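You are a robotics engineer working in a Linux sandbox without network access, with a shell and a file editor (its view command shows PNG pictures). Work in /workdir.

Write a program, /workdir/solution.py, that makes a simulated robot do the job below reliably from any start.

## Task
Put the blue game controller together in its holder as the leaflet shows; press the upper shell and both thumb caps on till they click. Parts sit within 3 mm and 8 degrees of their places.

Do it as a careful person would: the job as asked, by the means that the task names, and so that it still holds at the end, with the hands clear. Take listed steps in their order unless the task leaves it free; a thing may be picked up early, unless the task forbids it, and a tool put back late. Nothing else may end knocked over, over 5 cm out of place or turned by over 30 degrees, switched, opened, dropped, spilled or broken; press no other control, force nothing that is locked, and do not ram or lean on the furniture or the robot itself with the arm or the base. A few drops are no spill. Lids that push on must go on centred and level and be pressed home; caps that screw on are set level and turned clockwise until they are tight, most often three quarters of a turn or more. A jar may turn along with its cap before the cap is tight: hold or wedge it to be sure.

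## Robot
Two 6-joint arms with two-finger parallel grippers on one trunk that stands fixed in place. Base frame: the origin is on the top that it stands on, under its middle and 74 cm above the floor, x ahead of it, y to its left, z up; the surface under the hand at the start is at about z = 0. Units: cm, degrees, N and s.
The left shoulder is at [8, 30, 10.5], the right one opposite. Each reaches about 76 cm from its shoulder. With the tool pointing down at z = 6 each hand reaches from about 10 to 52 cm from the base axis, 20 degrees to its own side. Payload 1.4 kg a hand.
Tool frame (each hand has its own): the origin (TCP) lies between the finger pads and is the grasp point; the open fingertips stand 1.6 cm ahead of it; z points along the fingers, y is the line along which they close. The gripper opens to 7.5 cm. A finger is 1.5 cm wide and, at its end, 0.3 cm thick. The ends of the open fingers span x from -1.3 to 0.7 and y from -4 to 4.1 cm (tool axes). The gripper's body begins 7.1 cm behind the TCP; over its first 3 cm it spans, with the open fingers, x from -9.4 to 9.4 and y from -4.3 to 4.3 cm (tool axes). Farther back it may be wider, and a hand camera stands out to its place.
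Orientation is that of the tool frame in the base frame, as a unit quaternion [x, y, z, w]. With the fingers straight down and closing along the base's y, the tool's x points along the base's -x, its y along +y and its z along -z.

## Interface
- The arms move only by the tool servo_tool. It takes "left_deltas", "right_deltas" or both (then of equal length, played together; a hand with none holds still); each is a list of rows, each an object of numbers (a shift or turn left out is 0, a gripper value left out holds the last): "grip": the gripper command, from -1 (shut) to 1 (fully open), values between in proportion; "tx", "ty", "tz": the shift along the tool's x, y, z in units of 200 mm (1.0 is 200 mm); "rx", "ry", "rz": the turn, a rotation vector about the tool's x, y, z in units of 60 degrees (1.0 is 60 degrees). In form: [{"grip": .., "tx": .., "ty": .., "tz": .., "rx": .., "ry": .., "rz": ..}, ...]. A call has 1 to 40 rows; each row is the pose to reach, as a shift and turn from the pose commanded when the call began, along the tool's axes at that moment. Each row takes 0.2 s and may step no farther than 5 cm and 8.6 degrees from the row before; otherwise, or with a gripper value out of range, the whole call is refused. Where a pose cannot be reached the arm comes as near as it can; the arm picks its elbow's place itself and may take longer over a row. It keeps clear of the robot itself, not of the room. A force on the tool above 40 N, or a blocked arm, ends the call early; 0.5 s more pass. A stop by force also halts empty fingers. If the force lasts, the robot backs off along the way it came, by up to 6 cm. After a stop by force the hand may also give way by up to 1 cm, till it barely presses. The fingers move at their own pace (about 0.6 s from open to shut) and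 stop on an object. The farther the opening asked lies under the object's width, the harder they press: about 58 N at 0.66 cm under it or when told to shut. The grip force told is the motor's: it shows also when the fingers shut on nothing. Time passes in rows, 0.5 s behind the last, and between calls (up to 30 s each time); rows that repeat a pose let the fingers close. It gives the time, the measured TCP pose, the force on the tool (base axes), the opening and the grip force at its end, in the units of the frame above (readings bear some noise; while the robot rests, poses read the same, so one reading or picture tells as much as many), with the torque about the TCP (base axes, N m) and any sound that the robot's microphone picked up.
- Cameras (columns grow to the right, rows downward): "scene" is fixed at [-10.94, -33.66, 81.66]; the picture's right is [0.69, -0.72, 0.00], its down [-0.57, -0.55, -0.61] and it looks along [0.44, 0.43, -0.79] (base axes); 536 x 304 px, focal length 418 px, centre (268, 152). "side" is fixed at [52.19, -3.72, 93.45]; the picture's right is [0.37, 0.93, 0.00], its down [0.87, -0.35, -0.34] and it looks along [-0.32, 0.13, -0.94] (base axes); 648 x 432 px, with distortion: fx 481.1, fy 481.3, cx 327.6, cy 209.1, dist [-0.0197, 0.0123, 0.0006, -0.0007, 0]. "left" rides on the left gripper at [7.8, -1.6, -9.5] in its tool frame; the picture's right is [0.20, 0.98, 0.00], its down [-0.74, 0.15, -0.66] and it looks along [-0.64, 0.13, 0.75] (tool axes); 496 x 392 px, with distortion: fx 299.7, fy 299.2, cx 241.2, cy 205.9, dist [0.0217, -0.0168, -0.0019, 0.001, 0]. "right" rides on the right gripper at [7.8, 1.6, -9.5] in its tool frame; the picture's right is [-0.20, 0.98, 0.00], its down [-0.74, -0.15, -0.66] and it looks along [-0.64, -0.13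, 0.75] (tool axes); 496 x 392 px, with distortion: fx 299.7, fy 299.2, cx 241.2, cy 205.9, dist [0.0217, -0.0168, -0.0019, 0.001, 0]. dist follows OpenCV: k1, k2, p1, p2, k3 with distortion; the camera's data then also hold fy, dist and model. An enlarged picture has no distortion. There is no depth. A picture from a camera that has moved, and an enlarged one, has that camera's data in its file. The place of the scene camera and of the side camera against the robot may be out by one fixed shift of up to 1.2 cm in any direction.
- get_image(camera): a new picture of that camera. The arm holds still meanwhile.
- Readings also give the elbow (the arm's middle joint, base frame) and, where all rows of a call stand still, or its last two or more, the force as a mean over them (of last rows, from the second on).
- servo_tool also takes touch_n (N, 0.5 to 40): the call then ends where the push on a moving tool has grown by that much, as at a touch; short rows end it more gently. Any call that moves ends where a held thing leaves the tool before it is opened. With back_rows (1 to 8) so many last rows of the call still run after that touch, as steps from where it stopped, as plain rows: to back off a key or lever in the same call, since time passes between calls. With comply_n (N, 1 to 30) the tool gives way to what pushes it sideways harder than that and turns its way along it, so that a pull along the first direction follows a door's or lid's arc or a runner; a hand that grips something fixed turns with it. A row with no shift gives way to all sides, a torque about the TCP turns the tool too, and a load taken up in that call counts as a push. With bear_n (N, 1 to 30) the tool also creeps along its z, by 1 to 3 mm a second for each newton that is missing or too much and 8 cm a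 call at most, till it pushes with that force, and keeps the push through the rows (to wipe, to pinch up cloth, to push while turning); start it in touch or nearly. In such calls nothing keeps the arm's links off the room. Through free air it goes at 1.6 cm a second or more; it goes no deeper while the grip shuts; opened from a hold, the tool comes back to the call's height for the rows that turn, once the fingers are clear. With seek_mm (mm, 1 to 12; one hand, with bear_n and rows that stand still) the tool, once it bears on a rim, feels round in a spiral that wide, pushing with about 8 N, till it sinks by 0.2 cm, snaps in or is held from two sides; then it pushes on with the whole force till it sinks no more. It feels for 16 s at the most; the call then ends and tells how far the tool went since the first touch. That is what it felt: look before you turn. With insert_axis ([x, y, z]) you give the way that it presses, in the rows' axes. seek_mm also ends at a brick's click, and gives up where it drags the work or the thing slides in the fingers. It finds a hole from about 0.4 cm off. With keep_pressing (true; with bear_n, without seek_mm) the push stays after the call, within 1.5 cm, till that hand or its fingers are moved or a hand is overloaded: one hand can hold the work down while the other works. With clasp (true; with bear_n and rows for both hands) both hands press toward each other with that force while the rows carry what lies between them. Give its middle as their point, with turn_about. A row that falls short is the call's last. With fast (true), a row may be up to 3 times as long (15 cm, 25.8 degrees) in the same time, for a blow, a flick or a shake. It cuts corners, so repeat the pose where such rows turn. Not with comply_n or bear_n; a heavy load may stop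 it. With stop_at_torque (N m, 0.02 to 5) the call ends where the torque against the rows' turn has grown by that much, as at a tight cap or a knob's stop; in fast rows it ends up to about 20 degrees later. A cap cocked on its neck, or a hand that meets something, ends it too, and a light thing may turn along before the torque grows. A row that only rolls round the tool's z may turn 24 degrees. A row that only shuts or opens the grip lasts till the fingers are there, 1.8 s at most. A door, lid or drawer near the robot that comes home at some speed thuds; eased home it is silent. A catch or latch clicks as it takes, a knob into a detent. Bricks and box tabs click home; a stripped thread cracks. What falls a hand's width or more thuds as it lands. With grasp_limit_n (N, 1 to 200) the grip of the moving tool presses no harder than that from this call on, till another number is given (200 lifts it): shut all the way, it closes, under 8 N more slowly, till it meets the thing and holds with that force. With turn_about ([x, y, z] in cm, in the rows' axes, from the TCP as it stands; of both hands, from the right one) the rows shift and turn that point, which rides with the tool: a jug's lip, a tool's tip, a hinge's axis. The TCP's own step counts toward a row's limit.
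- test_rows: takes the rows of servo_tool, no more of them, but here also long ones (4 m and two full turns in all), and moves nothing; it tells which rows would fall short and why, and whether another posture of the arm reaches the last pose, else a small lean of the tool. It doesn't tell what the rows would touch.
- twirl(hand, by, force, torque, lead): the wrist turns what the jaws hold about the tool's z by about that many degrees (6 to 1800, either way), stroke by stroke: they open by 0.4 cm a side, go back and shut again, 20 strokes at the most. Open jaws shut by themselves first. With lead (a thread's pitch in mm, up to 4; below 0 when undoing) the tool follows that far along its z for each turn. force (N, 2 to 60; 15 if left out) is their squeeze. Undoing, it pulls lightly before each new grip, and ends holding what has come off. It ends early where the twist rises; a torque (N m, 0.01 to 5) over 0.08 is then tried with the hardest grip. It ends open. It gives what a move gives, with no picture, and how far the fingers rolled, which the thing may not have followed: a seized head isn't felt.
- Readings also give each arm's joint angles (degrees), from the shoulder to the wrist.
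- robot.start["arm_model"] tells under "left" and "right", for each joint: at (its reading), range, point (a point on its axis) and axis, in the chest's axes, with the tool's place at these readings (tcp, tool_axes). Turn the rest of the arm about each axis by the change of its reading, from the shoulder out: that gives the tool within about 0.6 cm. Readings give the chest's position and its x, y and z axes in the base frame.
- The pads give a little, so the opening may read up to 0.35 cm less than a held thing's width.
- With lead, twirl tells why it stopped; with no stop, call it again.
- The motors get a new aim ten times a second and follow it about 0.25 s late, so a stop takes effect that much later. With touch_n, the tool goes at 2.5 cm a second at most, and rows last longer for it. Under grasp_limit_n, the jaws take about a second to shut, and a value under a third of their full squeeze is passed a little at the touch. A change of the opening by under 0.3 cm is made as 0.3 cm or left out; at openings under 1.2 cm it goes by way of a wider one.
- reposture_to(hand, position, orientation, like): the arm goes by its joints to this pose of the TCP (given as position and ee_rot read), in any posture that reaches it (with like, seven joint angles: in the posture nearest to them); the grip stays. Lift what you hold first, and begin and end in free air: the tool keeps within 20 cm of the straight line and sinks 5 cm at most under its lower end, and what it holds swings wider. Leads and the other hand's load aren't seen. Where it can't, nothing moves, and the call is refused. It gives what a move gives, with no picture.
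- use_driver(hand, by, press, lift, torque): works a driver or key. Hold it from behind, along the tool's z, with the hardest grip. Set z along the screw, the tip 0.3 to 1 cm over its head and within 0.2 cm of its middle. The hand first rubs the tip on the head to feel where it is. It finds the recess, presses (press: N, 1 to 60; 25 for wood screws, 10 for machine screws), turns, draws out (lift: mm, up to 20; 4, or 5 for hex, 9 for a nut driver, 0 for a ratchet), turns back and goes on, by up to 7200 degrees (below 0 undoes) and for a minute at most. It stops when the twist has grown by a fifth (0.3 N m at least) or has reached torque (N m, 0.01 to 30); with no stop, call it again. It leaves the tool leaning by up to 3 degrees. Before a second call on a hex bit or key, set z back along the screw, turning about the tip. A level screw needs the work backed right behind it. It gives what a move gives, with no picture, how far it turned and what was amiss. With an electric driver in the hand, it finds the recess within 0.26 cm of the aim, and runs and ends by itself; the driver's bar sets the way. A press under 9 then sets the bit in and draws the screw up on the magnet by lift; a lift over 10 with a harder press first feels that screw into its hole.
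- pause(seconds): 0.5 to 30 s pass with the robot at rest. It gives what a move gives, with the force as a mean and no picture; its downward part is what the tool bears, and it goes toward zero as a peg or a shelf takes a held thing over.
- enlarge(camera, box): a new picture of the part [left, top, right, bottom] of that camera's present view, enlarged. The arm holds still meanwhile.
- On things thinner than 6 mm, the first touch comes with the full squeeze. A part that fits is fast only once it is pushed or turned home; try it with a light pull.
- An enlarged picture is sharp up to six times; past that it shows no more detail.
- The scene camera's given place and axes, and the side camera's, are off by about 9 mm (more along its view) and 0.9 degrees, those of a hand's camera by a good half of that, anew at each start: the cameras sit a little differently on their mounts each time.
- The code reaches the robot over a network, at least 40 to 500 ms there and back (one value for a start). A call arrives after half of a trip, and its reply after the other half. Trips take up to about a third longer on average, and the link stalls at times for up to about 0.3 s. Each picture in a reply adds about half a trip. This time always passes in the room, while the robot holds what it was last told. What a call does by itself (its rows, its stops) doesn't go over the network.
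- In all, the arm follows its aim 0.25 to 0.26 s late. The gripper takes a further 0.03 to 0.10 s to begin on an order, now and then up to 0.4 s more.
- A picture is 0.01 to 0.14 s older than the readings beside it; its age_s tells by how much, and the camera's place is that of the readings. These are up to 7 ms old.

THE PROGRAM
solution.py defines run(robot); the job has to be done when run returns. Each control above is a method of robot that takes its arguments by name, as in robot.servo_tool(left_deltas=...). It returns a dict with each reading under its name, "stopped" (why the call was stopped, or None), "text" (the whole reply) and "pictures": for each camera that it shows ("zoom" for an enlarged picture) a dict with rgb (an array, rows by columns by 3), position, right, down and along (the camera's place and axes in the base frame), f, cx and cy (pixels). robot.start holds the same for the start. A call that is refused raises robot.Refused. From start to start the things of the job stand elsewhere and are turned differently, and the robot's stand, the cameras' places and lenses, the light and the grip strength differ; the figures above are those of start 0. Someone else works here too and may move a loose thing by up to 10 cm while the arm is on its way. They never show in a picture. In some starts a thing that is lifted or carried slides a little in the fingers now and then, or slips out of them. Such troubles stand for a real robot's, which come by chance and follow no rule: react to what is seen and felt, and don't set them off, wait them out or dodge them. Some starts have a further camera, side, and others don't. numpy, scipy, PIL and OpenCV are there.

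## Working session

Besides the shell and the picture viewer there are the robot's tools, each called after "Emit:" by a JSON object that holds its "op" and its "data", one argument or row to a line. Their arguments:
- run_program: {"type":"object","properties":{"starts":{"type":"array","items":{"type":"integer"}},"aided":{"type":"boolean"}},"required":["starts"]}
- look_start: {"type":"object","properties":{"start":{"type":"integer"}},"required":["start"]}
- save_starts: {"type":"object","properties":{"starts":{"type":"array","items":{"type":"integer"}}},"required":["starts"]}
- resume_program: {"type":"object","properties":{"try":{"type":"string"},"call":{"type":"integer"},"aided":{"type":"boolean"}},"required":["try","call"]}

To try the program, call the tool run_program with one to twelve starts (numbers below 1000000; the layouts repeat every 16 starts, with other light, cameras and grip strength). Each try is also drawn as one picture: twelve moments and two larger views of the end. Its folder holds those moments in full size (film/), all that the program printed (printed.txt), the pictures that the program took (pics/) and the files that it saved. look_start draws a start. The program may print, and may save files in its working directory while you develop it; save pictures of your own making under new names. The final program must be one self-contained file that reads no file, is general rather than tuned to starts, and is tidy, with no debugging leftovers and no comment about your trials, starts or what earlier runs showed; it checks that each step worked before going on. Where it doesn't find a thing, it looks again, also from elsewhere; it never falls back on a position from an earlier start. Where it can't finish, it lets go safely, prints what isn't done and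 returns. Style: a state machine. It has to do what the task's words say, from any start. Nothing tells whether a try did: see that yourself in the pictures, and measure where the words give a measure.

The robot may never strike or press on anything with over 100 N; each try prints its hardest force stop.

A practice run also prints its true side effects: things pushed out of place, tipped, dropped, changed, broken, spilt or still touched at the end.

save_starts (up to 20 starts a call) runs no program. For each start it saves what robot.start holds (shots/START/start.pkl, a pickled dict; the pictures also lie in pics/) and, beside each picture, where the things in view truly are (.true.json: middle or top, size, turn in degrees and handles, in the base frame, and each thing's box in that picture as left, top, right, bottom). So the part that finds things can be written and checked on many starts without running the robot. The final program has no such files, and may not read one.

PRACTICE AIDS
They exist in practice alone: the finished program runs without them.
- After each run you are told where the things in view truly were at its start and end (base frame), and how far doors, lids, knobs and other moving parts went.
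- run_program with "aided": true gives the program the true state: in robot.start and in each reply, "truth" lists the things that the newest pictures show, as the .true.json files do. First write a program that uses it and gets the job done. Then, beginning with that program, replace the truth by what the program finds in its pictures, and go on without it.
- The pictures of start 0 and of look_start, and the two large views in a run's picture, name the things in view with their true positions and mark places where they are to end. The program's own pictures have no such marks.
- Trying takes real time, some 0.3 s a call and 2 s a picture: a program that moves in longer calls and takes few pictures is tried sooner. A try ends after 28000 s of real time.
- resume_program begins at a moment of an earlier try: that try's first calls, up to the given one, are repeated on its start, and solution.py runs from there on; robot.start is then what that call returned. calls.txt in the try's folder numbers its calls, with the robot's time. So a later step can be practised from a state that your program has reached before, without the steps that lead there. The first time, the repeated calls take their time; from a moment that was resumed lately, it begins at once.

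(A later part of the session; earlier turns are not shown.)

```bash
cd /workdir && wc -l src/*.py && cat build.sh
```

```text
    80 src/a_head.py
   109 src/b_mesh.py
   114 src/c_models.py
   264 src/d_fit.py
   260 src/e_arm.py
   172 src/f_room.py
   129 src/g_parts.py
   289 src/h_bench.py
   154 src/i_plan.py
   509 src/j_job.py
  2080 total
#!/bin/bash
# usage: build.sh [extra dev files]
cd /workdir; cat src/[a-z]_*.py "$@" > solution.py; python3 -m py_compile solution.py
```

```bash
cd /workdir && cat src/a_head.py src/h_bench.py
```

```text
"""Assemble the blue game controller in its holder.

Every part is known as a small coloured mesh.  The hand cameras fit these meshes to the
edges in their pictures, which tells where a part lies, how it sits in the fingers and
where its seat is.  A state machine fetches, seats and checks one part after the other.
Units: cm, degrees, N.  Poses are 4x4 matrices.
"""
import contextlib
import itertools

import cv2
import numpy as np
from scipy import ndimage
from scipy.linalg import block_diag
from scipy.spatial import ConvexHull
from scipy.spatial.distance import cdist
from scipy.spatial.transform import Rotation


# ---------------------------------------------------------------- poses

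def pose(position=(0, 0, 0), rotation=None):
    T = np.eye(4)
    T[:3, 3] = position
    if rotation is not None:
        T[:3, :3] = rotation
    return T


def turn(vector):
    """Rotation matrix of a rotation vector given in degrees."""
    return cv2.Rodrigues(np.radians(np.asarray(vector, float)))[0]


def turn_vector(rotation):
    return Rotation.from_matrix(rotation[:3, :3]).as_rotvec(degrees=True)


def flat(x=0.0, y=0.0, z=0.0, yaw=0.0):
    return pose((x, y, z), turn((0, 0, yaw)))


def inv(T):
    return pose(-T[:3, :3].T @ T[:3, 3], T[:3, :3].T)


def apply(T, points):
    return np.asarray(points, float) @ T[:3, :3].T + T[:3, 3]


def yaw_of(T):
    return np.degrees(np.arctan2(T[1, 0] - T[0, 1], T[0, 0] + T[1, 1]))


def tilt_of(T):
    return np.degrees(np.arccos(np.clip(T[2, 2], -1, 1)))


def wrap(angle, period=360.0):
    return (angle + period / 2) % period - period / 2


def norm(vector):
    return float(np.linalg.norm(vector))


def nudged(T, step):
    """T shifted by step[:3] and turned about its own origin by step[3:]."""
    return pose(T[:3, 3] + step[:3], turn(step[3:]) @ T[:3, :3])


def angle_between(A, B):
    return norm(turn_vector(inv(A) @ B))


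def step_between(A, B):
    """The step that nudges A onto B."""
    return np.r_[B[:3, 3] - A[:3, 3], turn_vector(B[:3, :3] @ A[:3, :3].T)]


# ---------------------------------------------------------------- the bench and what lies on it

CELL, CLUTTER_HEIGHT = 0.5, 2.4
CELLS = np.stack(np.meshgrid(np.arange(4, 72, CELL), np.arange(-55, 90, CELL), [0.0], indexing="ij"), -1)[:, :, 0]
EMPTY_HOLDER = joined([(PLATE, np.eye(4)), (LOWER_SHELL, np.eye(4))])
FACING_YAW = -90.0


def at_cells(grid, points):
    index = np.round((points[..., :2] - CELLS[0, 0, :2]) / CELL).astype(int)
    return grid[tuple(np.moveaxis(np.clip(index, 0, np.array(grid.shape) - 1), -1, 0))]


def in_sight(view, cells, solids, slant):
    """Which cells a view shows, at less than `slant` degrees from straight above."""
    pixels, depth = view.project(cells)
    eye = view.pose[:3, 3]
    shown = view.holds(pixels, 4) & (depth > 1)
    shown &= np.linalg.norm(cells[..., :2] - eye[:2], axis=-1) < eye[2] * np.tan(np.radians(slant))
    for solid in solids:
        shown[shown] = ~solid.hides(eye, cells[shown], 0.4)
    return shown


class TopView:
    """A view laid out on the table's cells, with its colours told against the table's."""

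    def __init__(self, view, shown):
        colours = opponent(view.sample(view.project(CELLS)[0]))
        greenest = np.quantile(colours[shown, 1], 0.6)
        table = np.median(colours[shown & (colours[..., 1] <= greenest)], axis=0)
        light, red, yellow = np.moveaxis(colours - table, -1, 0)
        self.view, self.shown = view, shown
        self.bare = (np.hypot(red, yellow) < 0.11) & (light < 0.3)
        grey = (red > 0.08) & (yellow > -0.3)
        self.tints = {"warm": (red > 0.25) & (yellow > 0.3), "blue": yellow < -0.3,
                      "green": (red < -0.11) & (yellow > -0.2), "light": grey & (light > 0.15),
                      "dark": grey & (light < -0.22) & (yellow < 0.2)}

    def blobs(self, tint, height):
        """Middle, area and length of each patch of a tint, for things of about this height."""
        mask = ndimage.binary_closing(self.tints[tint] & self.shown, np.ones((3, 3)))
        labels, count = ndimage.label(mask, np.ones((3, 3)))
        for label in range(1, count + 1):
            cells = CELLS[labels == label]
            middle = self.view.on_plane(self.view.project(cells.mean(0))[0], height)[0]
            yield middle, len(cells) * CELL ** 2, 2 * np.linalg.norm(cells - cells.mean(0), axis=1).max()


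class Clutter:
    """The cells on which something stands, as one obstacle."""

    def __init__(self, taken):
        self.distance = ndimage.distance_transform_edt(~taken) * CELL

    def gaps(self, points):
        return np.maximum(at_cells(self.distance, points), points[..., 2] - CLUTTER_HEIGHT)


class Bench:
    """What is known about the holder, the parts and the table round them."""

    def __init__(self, link):
        self.left, self.right = Hand(link, "left"), Hand(link, "right")
        self.cameras = [Camera(link, name) for name in ("scene", "side") if name in link.start["pictures"]]
        self.parts = controller_parts()
        self.built = {"plate": (PLATE, np.eye(4)), "lower shell": (LOWER_SHELL, np.eye(4))}
        self.free, self.taken = np.zeros((2, *CELLS.shape[:2]), bool)
        self.holder = self.relief = self.furniture = self.table = None

    # ------------------------------------------------ the holder

    def find_holder(self, camera):
        """Look for the lower shell on its plate."""
        view = camera.look()
        shown = in_sight(view, CELLS, [], 72) & (CELLS[..., 0] < 55) & (np.abs(CELLS[..., 1] - 10) < 50)
        if shown.sum() < 400:
            return False
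        fits = [best_fit(camera.look(middle, 28), EMPTY_HOLDER, [flat(*middle[:2], 0, FACING_YAW + yaw) for yaw in range(-30, 31, 5)],
                         3.0, (1, 1, *camera.doubt, 6), camera.in_front())
                for middle, area, _ in TopView(view, shown).blobs("blue", RIM) if area > 30]
        best = max(fits, key=lambda fit: fit.score, default=None)
        if best is not None and best.score > 0.3:
            self.put_holder(flat(*best.pose[:2, 3], 0, yaw_of(best.pose)))
        return self.holder is not None

    def put_holder(self, T):
        self.holder, self.furniture = T, furniture(T)
        local = apply(inv(T), CELLS)
        self.table = (local[..., 0] > -31.5) & (local[..., 1] < 37)
        self.table &= np.all([solid.gaps(CELLS) > 0 for solid in self.furniture], axis=0)
        self.relief = Relief(self.assembly()[0], T)

    def set_built(self, part, built):
        self.built.pop(part.name, None)
        if built:
            self.built[part.name] = (part.mesh, part.seat)
        self.relief, part.pose = Relief(self.assembly()[0], self.holder), None

    def over_holder(self, point, margin=0.0):
        return bounds(PLATE, self.holder).gaps(np.r_[point[:2], -2.0]) < margin

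    def assembly(self, names=None):
        """The named things in the holder as one mesh, and the others as placed meshes."""
        names = list(self.built) if names is None else names
        return (joined([self.built[name] for name in names if name in self.built]),
                [(mesh, self.holder @ T) for name, (mesh, T) in self.built.items() if name not in names])

    def assembly_height(self):
        return self.assembly()[0].points[:, 2].max()

    def sight_holder(self, camera, view, radius):
        """Fit the holder, if the view shows it."""
        corners = apply(self.holder, OUTLINE @ np.eye(2, 3))
        if in_sight(view, corners, self.blinds(camera), 66).mean() < 0.5:
            return None
        mesh, front = self.assembly()[0], camera.in_front()
        guess = sweep(view, mesh, [self.holder @ flat(yaw=yaw) for yaw in (-6, -3, 0, 3, 6)], radius, front)
        if not guess:
            return None
        fit = close_fit([view], mesh, guess[0][1], (1, 1, *camera.doubt, 4), front)
        return fit if fit.score > 0.42 else None

    # ------------------------------------------------ the parts

    def blinds(self, camera):
        """Solids that hide the table from a camera."""
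        return self.furniture + (gripper_solids(camera.pose, camera.opening) if isinstance(camera, Hand) else [])

    def surroundings(self, camera, view, point):
        """The placed meshes that a view may show round a part at a point."""
        return camera.in_front() + [backdrop(view, self.assembly()[0], self.holder)] * int(self.over_holder(point, 2.0))

    def lies_flat(self, part, T, leeway=1.0):
        on_table = T[2, 3] < 0.75 * leeway or not part.broad
        return tilt_of(T) < 5.5 * leeway and on_table and not self.over_holder(apply(T, part.middle))

    @staticmethod
    def slack(camera, part, tilt=None):
        """How far a part may seem to be off.  A small one that stands on the table tells little of the hand's tilt."""
        spin = 0.01 if part.round else 6
        if tilt is not None:
            return 1, 1, 0.1 * tilt, tilt, tilt, spin
        return 1, 1, camera.doubt[0], *(camera.doubt[1:] if part.broad else np.maximum(camera.doubt[1:] - 1.2, 0.1)), spin

    def locate(self, camera, view, part, near, radius):
        """Fit a part within a radius of a point: upright, or else leaning on something or tipped over."""
        others, place = self.surroundings(camera, view, near), flat(*near[:2], self.relief.height(near))
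        upright = best_fit(view, part.mesh, [place @ T for T in part.upright], radius, self.slack(camera, part), others)
        on_table = not self.over_holder(near)
        if on_table and (upright.score > 0.62 or not (part.broad or part.fallen)):
            return upright
        middle = apply(upright.pose, part.middle)
        guesses = [flat(*middle[:2], place[2, 3]) @ part.resting(upright.pose[:3, :3] @ turn((x, y, 0)))
                   for x, y in itertools.product((-14, 0, 14), repeat=2)]
        fits = [best_fit(view, part.mesh, guesses, 1.0, self.slack(camera, part, 8), others)]
        if part.fallen and part.tipped:
            fits.append(best_fit(view, part.mesh, [place @ T for T in part.tipped], radius, self.slack(camera, part, 8), others, 5))
        askew = max(fits, key=lambda fit: fit.score)
        better = askew.score > upright.score + 0.06 * on_table and not self.lies_flat(part, askew.pose)
        return askew if better else upright

    def missing(self):
        """The parts that aren't known to lie anywhere; of two that look alike only the first."""
        loose = [part for part in self.parts if part.name not in self.built]
        return [part for k, part in enumerate(loose)
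                if part.pose is None and all(part.mesh is not other.mesh for other in loose[:k])]

    def lose(self, part):
        """Note that a part may now lie anywhere and anyhow."""
        part.pose = None
        for other in self.parts:
            other.fallen |= other.mesh is part.mesh

    def search(self, camera):
        """Look for the missing parts on the table in a camera's view."""
        view = camera.look()
        holder = self.sight_holder(camera, view, 5.0)
        if holder is not None:
            camera.anchor(holder, self.holder)
            view.pose = self.holder @ inv(holder.pose) @ view.pose
        shown = in_sight(view, CELLS, self.blinds(camera) + [bounds(PLATE, self.holder)], 66) & self.table
        if shown.sum() < 200:
            return
        top = TopView(view, shown)
        for tint in top.tints:
            for middle, area, length in top.blobs(tint, 1.0):
                parts = [part for part in self.missing() if part.tint == tint and length < 25
                         and 1 / (1 + part.fallen) <= area / part.areas[0] and area / part.areas[1] <= 1 + part.fallen]
                known = [apply(part.pose, part.middle) for part in self.lying() if part.tint == tint]
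                if parts and all(norm(point[:2] - middle[:2]) > 2.0 for point in known):
                    size = max(norm(part.size) for part in parts)
                    self.identify(camera, parts, middle, 1.0 + max(size / 8, (length - size) / 2))
        self.chart(camera, view)

    def search_holder(self, camera, part, first):
        """Look over the holder bit by bit for a part that has fallen on it, beginning near a point."""
        span = 4.0 if part.broad else 2.5
        spots = apply(self.holder, [(x, y, 1.5) for x in np.linspace(span - 10, 10 - span, round(10 / span))
                                    for y in np.linspace(span - 6.5, 6.5 - span, round(6.5 / span))])
        best = 0.0
        for spot in sorted(spots, key=lambda spot: norm(spot - first)):
            fit = self.locate(camera, camera.look(spot, norm(part.size) + 2 * span), part, spot, span)
            if fit.score > max(best, part.least_score(fit.pose) + 0.05) and not self.is_built(part, fit.pose):
                best, part.pose = fit.score, fit.pose
            if best > 0.6:
                break

    def is_built(self, part, T):
        """Whether what has been taken for a part is really a like one in its seat."""
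        return any(other.name in self.built and other.tint == part.tint
                   and norm((apply(self.holder @ other.seat, other.middle) - apply(T, part.middle))[:2]) < 1.2
                   for other in self.parts)

    def identify(self, camera, parts, middle, radius):
        """Take a closer look at a blob that may be one of some parts."""
        view = camera.look(middle, max(norm(part.size) for part in parts) + 2 * radius)
        rivals = [part for part in self.parts if part.tint == parts[0].tint and part.name not in self.built
                  and (part in parts or norm(part.size - parts[0].size) < 0.1 and part.mesh is not parts[0].mesh)]
        fit, part = max(((self.locate(camera, view, part, middle, radius), part) for part in rivals), key=lambda pair: pair[0].score)
        if part in parts and fit.score > part.least_score(fit.pose):
            part.pose = flat(*fit.pose[:2, 3], 0, yaw_of(fit.pose)) if self.lies_flat(part, fit.pose) else fit.pose

    def lying_on(self, part):
        """A part that lies on top of this one, if any."""
        points = apply(part.pose, part.outline)
        return next((other for other in self.lying(part)
                     if apply(other.pose, other.outline)[:, 2].mean() > points[:, 2].mean() + 0.5
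                     and (bounds(other.mesh, other.pose).gaps(points) < -0.4).mean() > 0.08), None)

    def lying(self, but=None):
        return [part for part in self.parts if part.pose is not None and part is not but]

    # ------------------------------------------------ room on the table

    def things(self, but=None):
        """Solids round the holder and the parts."""
        return ([bounds(PLATE, self.holder), bounds(self.assembly(list(self.built)[1:])[0], self.holder)]
                + [bounds(part.mesh, part.pose) for part in self.lying(but)])

    def chart(self, camera, view, held=()):
        """Note which cells a hand's view shows bare and which taken by things that aren't known."""
        shown = in_sight(view, CELLS, self.blinds(camera) + self.things() + list(held), 58) & self.table
        if isinstance(camera, Hand) and shown.sum() > 200:
            bare = ndimage.binary_closing(TopView(view, shown).bare | ~shown, border_value=1)
            self.free[shown], self.taken[shown] = bare[shown], ~bare[shown]

    def covered_by(self, part):
        return np.zeros_like(self.free) if part.pose is None else bounds(part.mesh, part.pose).gaps(CELLS) < 1.2

    def room(self, hand, part=None):
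        """The obstacles for a hand: the fixed ones, and the loose ones too if it is to handle a part."""
        loose = []
        if part is not None:
            loose = self.things(part)[2:] + [self.relief, Clutter(self.taken & ~self.covered_by(part) | ~self.table)]
        return Room(hand, self.right if hand is self.left else self.left, self.furniture, loose)

    def elbow_room(self, part, own_place):
        """For each cell, the distance to the nearest one on which the part can't be set down."""
        free = np.where(self.covered_by(part), own_place, self.free) & self.table
        free &= np.all([thing.gaps(CELLS) > 0 for thing in self.things(part)], axis=0)
        return ndimage.distance_transform_edt(ndimage.binary_closing(free)) * CELL

    def viewpoint(self, unseen):
        """The hand and pose that show the most of the unseen cells, and all the cells that they show."""
        cells, options = CELLS[unseen][::8], []
        for hand in (self.left, self.right):
            room = self.room(hand)
            for (radius, height, pitch), bearing, roll in itertools.product(
                    ((14, 12, 5), (24, 12, 0), (34, 12, 0), (44, 12, 0), (24, 20, 18), (34, 20, 18)),
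                    range(-80, 81, 16), (-105, -70, -35, 0, 35, 70, 105)):
                T = room.waypoint(radius, bearing, 0, height) @ pose(rotation=turn((0, -pitch, 0)) @ turn((0, 0, roll)))
                T = T @ pose(rotation=turn((0, 15 * (abs(roll) > 60), 0)))
                options.append((self.shows(hand, T, cells).sum() * (1.0 if hand is self.left else 0.6), hand, T, room))
        for gain, hand, T, room in sorted(options, key=lambda option: -option[0]):
            if gain > 12 and room.cost(T, FULL_OPENING, 0.0) < 5 and room.route(T, FULL_OPENING):
                return hand, T, self.shows(hand, T, CELLS)
        return None

    def shows(self, hand, T, cells):
        hand.lens.pose = T @ hand.mount
        return in_sight(hand.lens, cells, self.furniture[:2] + gripper_solids(T, FULL_OPENING), 55)

    def work_area(self):
        """The cells on which parts may lie: from the side wall to the next station, within reach."""
        reach = np.min([np.linalg.norm(CELLS[..., :2] - hand.arm.base, axis=-1) for hand in (self.left, self.right)], 0)
        return self.table & (apply(inv(self.holder), CELLS)[..., 0] < 40) & (reach > 7) & (reach < 60) & (CELLS[..., 0] > 8)
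```

```bash
cd /workdir && cat src/j_job.py
```

```text
# ---------------------------------------------------------------- the state machine

class Job:
    """Each state is a method that does one step, checks it and returns the next state.

    `part` is the next one to be built in, `cover` one that has to make way first, and `grip` the
    pose of the held part in the tool's frame.  `unsettled` tells that something has gone wrong
    at the holder, so that what is built has to be looked over.
    """

    def __init__(self, robot):
        self.link = Link(robot)
        self.bench = Bench(self.link)
        self.hand, self.part = self.bench.left, self.bench.parts[0]
        self.cover = self.move = self.grip = None
        self.placed = self.unsettled = False

    def run(self):
        state = self.find_holder
        while state is not None:
            try:
                state = state()
            except Setback as setback:
                print(f"{self.part.name}: {setback}")
                self.part.setbacks += 1
                state = self.recover if self.part.setbacks <= 12 else self.give_up

    # ------------------------------------------------ states: finding things

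    def find_holder(self):
        bench = self.bench
        for hand in (bench.left, bench.right):
            hand.calibrate()
        for _ in range(3):
            if any(bench.find_holder(camera) for camera in (*bench.cameras, bench.left, bench.right)):
                return self.take_bearings
            for hand in (bench.left, bench.right):
                hand.go(raised(hand.pose, 6))
        print("the holder isn't in sight")
        return self.give_up

    def take_bearings(self):
        """Look at the holder from above, and from now on reckon with the place that the hand sees."""
        bench, hand = self.bench, self.bench.left
        if not any(self.overlook_holder(yaw) for yaw in (0, -40, 40)):
            print("the hand camera doesn't show the holder")
            return self.give_up
        bench.put_holder(flat(*(hand.read - hand.pose)[:2, 3]) @ bench.holder)
        hand.error[:2] = 0
        return self.survey

    def survey(self):
        """Look over the whole work area, for the parts and for free room."""
        self.bench.search(self.bench.left)
        for count, hand in enumerate(self.tour(), 1):
            self.bench.search(hand)
            if count >= 3 and not self.bench.missing():
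                break
        return self.next_part

    def next_part(self):
        part = next((part for part in self.bench.parts if part.name not in self.bench.built), None)
        if part is None:
            return self.finish
        self.part, self.placed, self.link.clicks = part, False, 0
        return self.plan

    def search(self):
        """Look for the part again; if it doesn't show, clear away what may cover it."""
        bench, part = self.bench, self.part
        for _ in self.looks_around():
            if part.pose is not None:
                return self.plan
        covers = [other for other in bench.lying() if other.broad and not other.shifted]
        self.cover = max(covers, key=lambda other: (other.pose[2, 3], -other.size[0]), default=None)
        if self.cover is None:
            part.setbacks += 3
            bench.lose(part)
            raise Setback("not found")
        return self.plan

    def review(self):
        """See that the parts which are built in still sit in their places."""
        bench, hand = self.bench, self.bench.left
        hidden = ("battery",) if "board" in bench.built else ()
        parts = [] if "upper shell" in bench.built else bench.parts
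        for part in [part for part in parts if part.name in bench.built and part.name not in hidden]:
            bench.set_built(part, False)
            self.travel(hand, self.hovering(self.easiest(part, part.holds)[1]), FULL_OPENING)
            if self.sits(part):
                bench.set_built(part, True)
            else:
                print(f"{part.name}: knocked out of its place")
                bench.lose(part)
        self.unsettled = False
        return self.next_part

    # ------------------------------------------------ states: fetching a part

    def plan(self):
        if self.cover is None or self.cover.pose is None:
            if self.part.pose is None:
                return self.search
            self.cover = self.bench.lying_on(self.part)
        part = self.cover or self.part
        if self.unsettled and not self.bench.over_holder(apply(part.pose, part.middle)):
            return self.review
        self.choose_move(part)
        return self.approach

    def approach(self):
        """Hover over the part, and see that it still lies there and can be taken as planned."""
        bench, part, hand = self.bench, self.move.part, self.move.hand
        self.travel(hand, self.hovering(self.move.source @ self.move.grasp), self.move.opening)
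        if not hand.calibrated:
            hand.calibrate()
        middle = apply(part.pose, part.middle)
        if bench.over_holder(middle):
            self.anchor_at_holder(1.5)
        fit = bench.locate(hand, hand.look(middle, norm(part.size) + 6), part, middle, 3.0)
        if fit.score < part.least_score(fit.pose) or bench.is_built(part, fit.pose):
            part.pose = None
            part.false_places.append(middle)
            raise Setback(f"the {part.name} isn't where it was seen")
        self.take_note(fit)
        astray = (middle - apply(part.pose, part.middle)) * (1, 1, 0)
        if norm(astray) < 2.5 and not bench.over_holder(middle):
            hand.shift(astray / 2)
            part.pose = pose(astray / 2) @ part.pose
        part.approaches += 1
        bench.chart(hand, hand.look())
        if bench.lying_on(part) is not None:
            self.cover = bench.lying_on(part)
            return self.plan
        self.choose_move(part)
        if not self.move.at_hand():
            return self.approach
        if not hand.reaches(self.move.source @ self.move.grasp):
            part.failed_grasps.append(self.move.source @ self.move.grasp)
            return self.plan
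        return self.come_down

    def come_down(self):
        """Lower the fingers round the part in stages, with a look after each."""
        bench, hand, move, part = self.bench, self.hand, self.move, self.move.part
        part.pose = move.source
        tips = lowest_tip(part.pose @ move.grasp, move.opening)
        top = apply(part.pose, part.outline)[:, 2].max()
        for rise in (max(top + 1.5, HOVER - 1) - tips, top + 0.6 - tips, 0.1):
            self.check(hand.go(backed(part.pose @ move.grasp, rise), move.opening, pace=3.0 if rise > 1.5 else 1.0))
            middle = apply(part.pose, part.middle)
            view = hand.look(middle, norm(part.size) + 1)
            slack = bench.slack(hand, part, None if bench.lies_flat(part, part.pose) else 3)
            fit = close_fit([view], part.mesh, part.pose, slack, bench.surroundings(hand, view, middle), 0.6)
            if fit.score < 0.25:
                part.pose = None
                raise Setback(f"the {part.name} has gone from under the hand")
            self.take_note(fit)
        self.check(hand.settle(part.pose @ move.grasp))
        return self.grasp if move.pull is None else self.rake

    def rake(self):
        """Draw the part over the table."""
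        hand, move, start = self.hand, self.move, self.hand.put_right(self.hand.aim)
        hand.go(pose(move.pull) @ start, pace=0.6, gain=0.0)
        move.part.pose = pose(0.85 * (hand.pose - start)[:3, 3] * (1, 1, 0)) @ move.part.pose
        hand.go(pose(0.92 * move.pull) @ start, gain=0.0)
        self.withdraw()
        return self.plan

    def grasp(self):
        """Shut the fingers and lift the part."""
        hand, move, part = self.hand, self.move, self.move.part
        hand.set_fingers(0, grasp_limit_n=9 if part.soft else 30)
        self.grip = move.hold.squared(inv(hand.pose) @ part.pose)
        part.pose, part.approaches = None, 0
        if not (self.holding() and self.fit_held([self.view_of_held()], shift=(0.2, 0.2, 0.06))):
            part.failed_grasps.append(move.source @ move.grasp)
            self.let_go(move.opening)
            self.bench.lose(part)
            raise Setback(f"the fingers didn't get hold of the {part.name}")
        self.check(hand.go(self.hovering(hand.pose), pace=1.5, gain=0.0))
        self.check_hold()
        return self.carry if move.spot is None else self.set_aside

    def set_aside(self):
        """Set the part down on a free spot."""
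        bench, hand, move, part = self.bench, self.hand, self.move, self.move.part
        for _ in range(3):
            self.travel(hand, self.hovering(move.spot @ inv(self.grip)))
            self.check_hold()
            bench.chart(hand, hand.look(), [block(hand.pose @ self.grip, part.mesh.points.min(0), part.mesh.points.max(0))])
            if at_cells(bench.taken, apply(move.spot, part.outline)).mean() < 0.1 or not Planner(bench, part).relay([move]):
                break
        self.fit_held([self.view_of_held()])
        goal = move.spot @ inv(self.grip)
        goal = raised(goal, max(0.2 - lowest_tip(goal, 0), 0))
        self.check(hand.settle(raised(goal, 1.0), within=0.15))
        hand.go(raised(goal, -0.45), pace=0.3, gain=0.0)
        self.check_hold()
        rotation = move.spot[:3, :3] if tilt_of(move.spot) > 40 else turn((0, 0, yaw_of(move.spot)))
        part.pose = flat(*self.held_middle()[:2]) @ part.resting(rotation)
        part.shifted, self.cover = True, None
        self.let_go(move.opening)
        return self.plan

    # ------------------------------------------------ states: seating a part

    def carry(self):
        self.travel(self.hand, self.hovering(self.over_seat(0)))
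        self.measure(wide=True)
        return self.insert

    def insert(self):
        """Line the part up just over its seat and lower it; where it catches, try again."""
        hand, part = self.hand, self.part
        hover = part.entry + 0.3
        self.check(hand.go(self.over_seat(hover + 0.3), pace=1.0))
        for gain in (0.9, 0.7, 0.5, 0.5):
            self.check(hand.go(self.over_seat(hover), gain=gain))
            miss = self.measure()
            if gain < 0.9 and norm(miss[:2]) < 0.08 and norm(miss[3:]) < 1.0:
                break
        gain = 0.4
        for attempt in range(12):
            aside = flat(yaw=137 * attempt) @ flat(0.02 * max(attempt - 3, 0))
            hand.go(pose(aside[:3, 3]) @ self.over_seat(hover), gain=gain)
            hand.go(pose(aside[:3, 3]) @ self.over_seat(-0.45), pace=0.4, gain=0.0)
            if self.link.clicks or self.measure()[2] < part.home:
                return self.release
            gain = np.array([0.5, 0.5, 0, 0, 0, 0.5])
        raise Setback("it doesn't go into its seat")

    def release(self):
        self.hand.go(self.over_seat(0.1), gain=0.0)
        self.let_go(self.move.hold.width + 0.6)
        self.placed, self.part.pressings = True, 0
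        return self.inspect

    def inspect(self):
        """See that the part sits in its place, and that it has clicked if it should."""
        part = self.part
        clicked = bool(part.presses and self.link.clicks)
        if not self.sits(part) and not clicked:
            self.placed = False
            self.bench.lose(part)
            raise Setback("it isn't in its place")
        if clicked or not part.presses:
            self.bench.set_built(part, True)
            return self.next_part
        if part.pressings <= len(part.presses):
            return self.press
        self.placed, part.pose = False, self.seat(part)
        raise Setback("it doesn't click")

    def press(self):
        """Press the part from above with the fingertips, harder and harder until it clicks."""
        hand, part = self.hand, self.part
        hold, touch = self.easiest(part, part.presses[part.pressings % len(part.presses)])
        part.pressings += 1
        if angle_between(hand.pose, touch) > 20:
            self.travel(hand, raised(touch, 3.0))
            self.sight_seat(part)
        hand.set_fingers(hold.width, grasp_limit_n=20)
        self.check(hand.settle(raised(touch, 0.7), pace=1.0))
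        hand.go(touch, pace=0.3, gain=0.0)
        start, depth = hand.put_right(hand.aim), 0.0
        while not self.link.clicks and depth < 10:
            depth += 0.6 if hand.force[2] < 30 else 0.2
            if hand.go(raised(start, -depth), pace=0.2, gain=0.0):
                break
        hand.go(start, pace=0.5, gain=0.0)
        hand.go(self.hovering(raised(touch, 2.0)), pace=1.0, gain=0.0)
        return self.inspect

    # ------------------------------------------------ states: setbacks and the end

    def recover(self):
        """After a setback: get the hand clear, and go on from what there is."""
        bench, hand, move = self.bench, self.hand, self.move
        if bench.relief is None or move is None:
            return self.find_holder
        self.unsettled |= bench.over_holder(hand.pose[:3, 3], 4.0)
        if self.grip is not None and self.link.clicks and move.part.presses:
            return self.release
        if self.grip is not None:
            hand.set_fingers(0)
            if self.holding():
                hand.go(self.hovering(hand.pose), pace=1.0, gain=0.0)
                if not Planner(bench, move.part).relay([move]):
                    move.spot = move.source
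                return self.set_aside
            print(f"{move.part.name}: slipped out of the fingers")
            self.grip = None
            bench.lose(move.part)
        elif move.part.pose is not None and move.at_hand():
            move.part.failed_grasps.append(move.source @ move.grasp)
        self.withdraw()
        return self.inspect if self.placed else self.plan

    def give_up(self):
        """Put down what is held, and tell what isn't done."""
        hand = self.hand
        with contextlib.suppress(Setback):
            if self.grip is not None:
                if self.holding():
                    self.travel(hand, self.hovering(self.move.source @ self.move.grasp))
                    hand.go(self.move.source @ self.move.grasp, pace=0.5, touch_n=8)
                self.let_go(self.move.opening)
            if self.move is not None:
                self.withdraw()
        print("not done:", ", ".join(part.name for part in self.bench.parts if part.name not in self.bench.built))
        return None

    def finish(self):
        with contextlib.suppress(Setback):
            self.travel(self.hand, self.hand.home, FULL_OPENING)
        print("the controller is assembled")
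        return None

    # ------------------------------------------------ moving

    @staticmethod
    def check(stopped):
        if stopped:
            raise Setback(stopped)

    def holding(self):
        width = self.move.hold.width
        return max(width - (0.9 if self.move.part.soft else 0.55), 0.15) < self.hand.opening < width + 0.65

    def check_hold(self):
        if not self.holding():
            raise Setback(f"the fingers stand {self.hand.opening:.1f} cm apart, not {self.move.hold.width:.1f}")

    def choose_move(self, part):
        part.moves += 1
        move = Planner(self.bench, part).choose(to_seat=part is self.part and not self.unsettled)
        if move is None or part.moves > 60:
            part.pose = self.cover = None
            raise Setback(f"no way to fetch the {part.name}")
        self.move = move

    def easiest(self, part, holds):
        """The hold that suits the arm best at a part's seat, and the tool's pose there."""
        room = self.bench.room(self.bench.left)
        options = [(hold, self.seat(part) @ hold.tool()) for hold in holds]
        return min(options, key=lambda option: room.cost(option[1], option[0].width + 1, 2.0))

    def hovering(self, tool):
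        """The pose over a tool pose at which the fingers and what they hold clear all things on the table."""
        low = apply(tool, (0, 0, FINGER_TIP))[2]
        if self.grip is not None:
            low = min(low, apply(tool @ self.grip, self.move.part.outline)[:, 2].min())
        tops = [apply(part.pose, part.outline)[:, 2].max() + 1.5 for part in self.bench.lying()]
        return backed(tool, max(max(self.bench.assembly_height() + 2.0, HOVER, *tops) - low, 0.0))

    def travel(self, hand, goal, opening=None):
        """Take a hand to a pose over the table; the other one goes home first."""
        if hand is not self.hand:
            self.travel(self.hand, self.hand.home, FULL_OPENING)
            self.hand = hand
        way = self.bench.room(hand).route(goal, opening or hand.opening)
        if way is None:
            if self.grip is None and self.move is not None:
                self.move.part.failed_grasps.append(self.move.source @ self.move.grasp)
            raise Setback("no free way")
        self.check(hand.play(way, opening) or hand.go(goal))

    def let_go(self, opening):
        self.grip = None
        self.hand.set_fingers(opening)
        self.withdraw()

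    def withdraw(self):
        """Draw the fingers out along their length."""
        hand = self.hand
        if hand.pose[2, 3] < 9:
            hand.go(backed(hand.pose, 1.5), pace=0.75, gain=0.0)
            hand.go(self.hovering(backed(hand.pose, 1.5)))

    # ------------------------------------------------ looking

    def tour(self):
        """Take the hands round until their cameras have had the whole work area in view."""
        unseen = self.bench.work_area()
        for _ in range(8):
            viewpoint = self.bench.viewpoint(unseen)
            if viewpoint is None:
                return
            hand, goal, shown = viewpoint
            self.travel(hand, goal, FULL_OPENING)
            unseen &= ~shown
            yield hand

    def looks_around(self):
        """Look for the part in one way after the other: where the hand is, with the fixed cameras,
        on the holder, and on a tour."""
        bench, part, here = self.bench, self.part, self.hand.pose[:3, 3]
        if self.hand.pose[2, 3] < 11:
            self.hand.go(backed(self.hand.pose, 12 - here[2]), FULL_OPENING)
        for camera in (self.hand, *bench.cameras):
            yield bench.search(camera)
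        for yaw in (0, -50) if part.fallen and self.unsettled else ():
            self.overlook_holder(yaw)
            yield bench.search_holder(bench.left, part, here)
        for camera in itertools.chain(self.tour(), bench.cameras):
            yield bench.search(camera)
        self.unsettled |= part.fallen

    def overlook_holder(self, yaw):
        """Take the left hand high over the holder, and tell whether it shows there."""
        hand = self.bench.left
        self.travel(hand, self.bench.holder @ flat(0, 0, 13, yaw - FACING_YAW) @ DOWN, FULL_OPENING)
        if not hand.calibrated:
            hand.calibrate()
        return self.anchor_at_holder(6.0)

    def anchor_at_holder(self, radius):
        fit = self.bench.sight_holder(self.hand, self.hand.look(), radius)
        if fit is not None:
            self.hand.anchor(fit, self.bench.holder)
        return fit is not None

    def take_note(self, fit):
        """Take over a close fit of the part on the table; if it lies flat, it also tells the hand's error."""
        part, before = self.move.part, self.hand.pose
        if self.bench.lies_flat(part, fit.pose, max(self.hand.doubt[1] / 1.8, 1.0)):
            self.hand.anchor(fit, flat(*fit.pose[:2, 3], 0, yaw_of(fit.pose)))
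            self.hand.shift((before - self.hand.pose)[:3, 3] * (1, 1, 0))
        part.pose = self.hand.pose @ inv(before) @ fit.pose

    def seat(self, part):
        return self.bench.holder @ part.seat

    def sight_seat(self, part):
        """Put the hand's pose right by the things round a part's seat, and give a close view of it."""
        bench, hand = self.bench, self.hand
        hand.set_fingers(FULL_OPENING)
        views = [hand.look(), hand.look(apply(self.seat(part), part.middle), norm(part.size) + 3)]
        guides, others = bench.assembly(part.guides)
        others += hand.in_front() + [(part.mesh, self.seat(part))]
        fit = close_fit(views, guides, bench.holder, (1, 1, *hand.doubt, 3), others, 0.8)
        if fit.score > 0.3:
            hand.anchor(fit, bench.holder)
            views[1].pose = hand.pose @ hand.mount
        return views[1]

    def sits(self, part):
        """Whether the part shows in its seat; one that has yet to click may stand a little proud."""
        view, seat = self.sight_seat(part), self.seat(part)
        others = self.hand.in_front() + self.bench.assembly([])[1]
        fit = close_fit([view], part.mesh, seat, (0.2, 0.2, 0.2, 3, 3, 0.01 if part.round else 3), others)
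        seen, expected = (apply(T, part.middle) for T in (fit.pose, seat))
        miss = step_between(seat, reckoned(seen, view.pose[:3, 3], expected, (0.06, 0.06, 0.3), part.depth_doubt) @ fit.pose)
        return fit.score > 0.3 and norm(miss[:2]) < 0.22 and abs(miss[2]) < (0.5 if part.presses else 0.2) and norm(miss[3:]) < 6

    # ------------------------------------------------ the held part

    def over_seat(self, height):
        """The tool's pose at which the held part is so high over its seat."""
        return raised(self.seat(self.part), height) @ inv(self.grip)

    def held_middle(self):
        return apply(self.hand.pose @ self.grip, self.move.part.middle)

    def view_of_held(self):
        return self.hand.look(self.held_middle(), norm(self.move.part.size) + 1)

    def held_mesh(self):
        """The held part's shape: a soft one is squashed between the pads."""
        part, across = self.move.part, self.grip[1, :3]
        if not part.soft:
            return part.mesh
        squash = 1 - (self.hand.opening + 0.08) / self.move.hold.width
        return joined([(part.mesh, pose(rotation=np.eye(3) - squash * np.outer(across, across)))])

    def fit_held(self, views, others=(), shift=(0.05, 0.05, 0.2)):
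        """See how the part sits in the fingers, if it shows.  `shift` is how far it may have slid since the last look."""
        hand, part, pinch = self.hand, self.move.part, self.move.hold.pinch
        expected = hand.pose @ self.grip
        slack = (0.3, 0.3, 0.3, *((0.7, 0.7, 0.01) if part.round else (1, 1, 3)))
        fit = close_fit(views, self.held_mesh(), expected, slack, hand.in_front() + list(others))
        if fit.score < 0.2:
            return None
        eye = views[0].pose[:3, 3]
        self.grip = inv(hand.pose) @ reckoned(apply(fit.pose, pinch), eye, apply(expected, pinch), shift, part.depth_doubt) @ fit.pose
        return fit

    def measure(self, wide=False):
        """Fit the held part and its guides in the same pictures.  Gives the step from its seat to the part."""
        bench, hand, part = self.bench, self.hand, self.part
        self.check_hold()
        views = [hand.look(), hand.look(apply(hand.pose @ self.grip, part.focus), part.field)]
        guides, others = bench.assembly(part.guides)
        held = self.fit_held(views[::-1] if part.broad else views[1:], others + [(guides, bench.holder)])
        if held is None:
            raise Setback("it doesn't show between the fingers")
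        others += hand.in_front() + [(self.held_mesh(), held.pose)]
        starts = sweep(views[0], guides, [bench.holder @ flat(yaw=yaw) for yaw in (-3, 0, 3)], 2.0, others) if wide else []
        fit = close_fit(views, guides, starts[0][1] if starts else bench.holder, (1, 1, *hand.doubt, 3), others)
        if fit.score < 0.3:
            raise Setback("the holder doesn't show as it should")
        hand.anchor(fit, bench.holder)
        return step_between(self.seat(part), hand.pose @ self.grip)


def run(robot):
    Job(robot).run()
```

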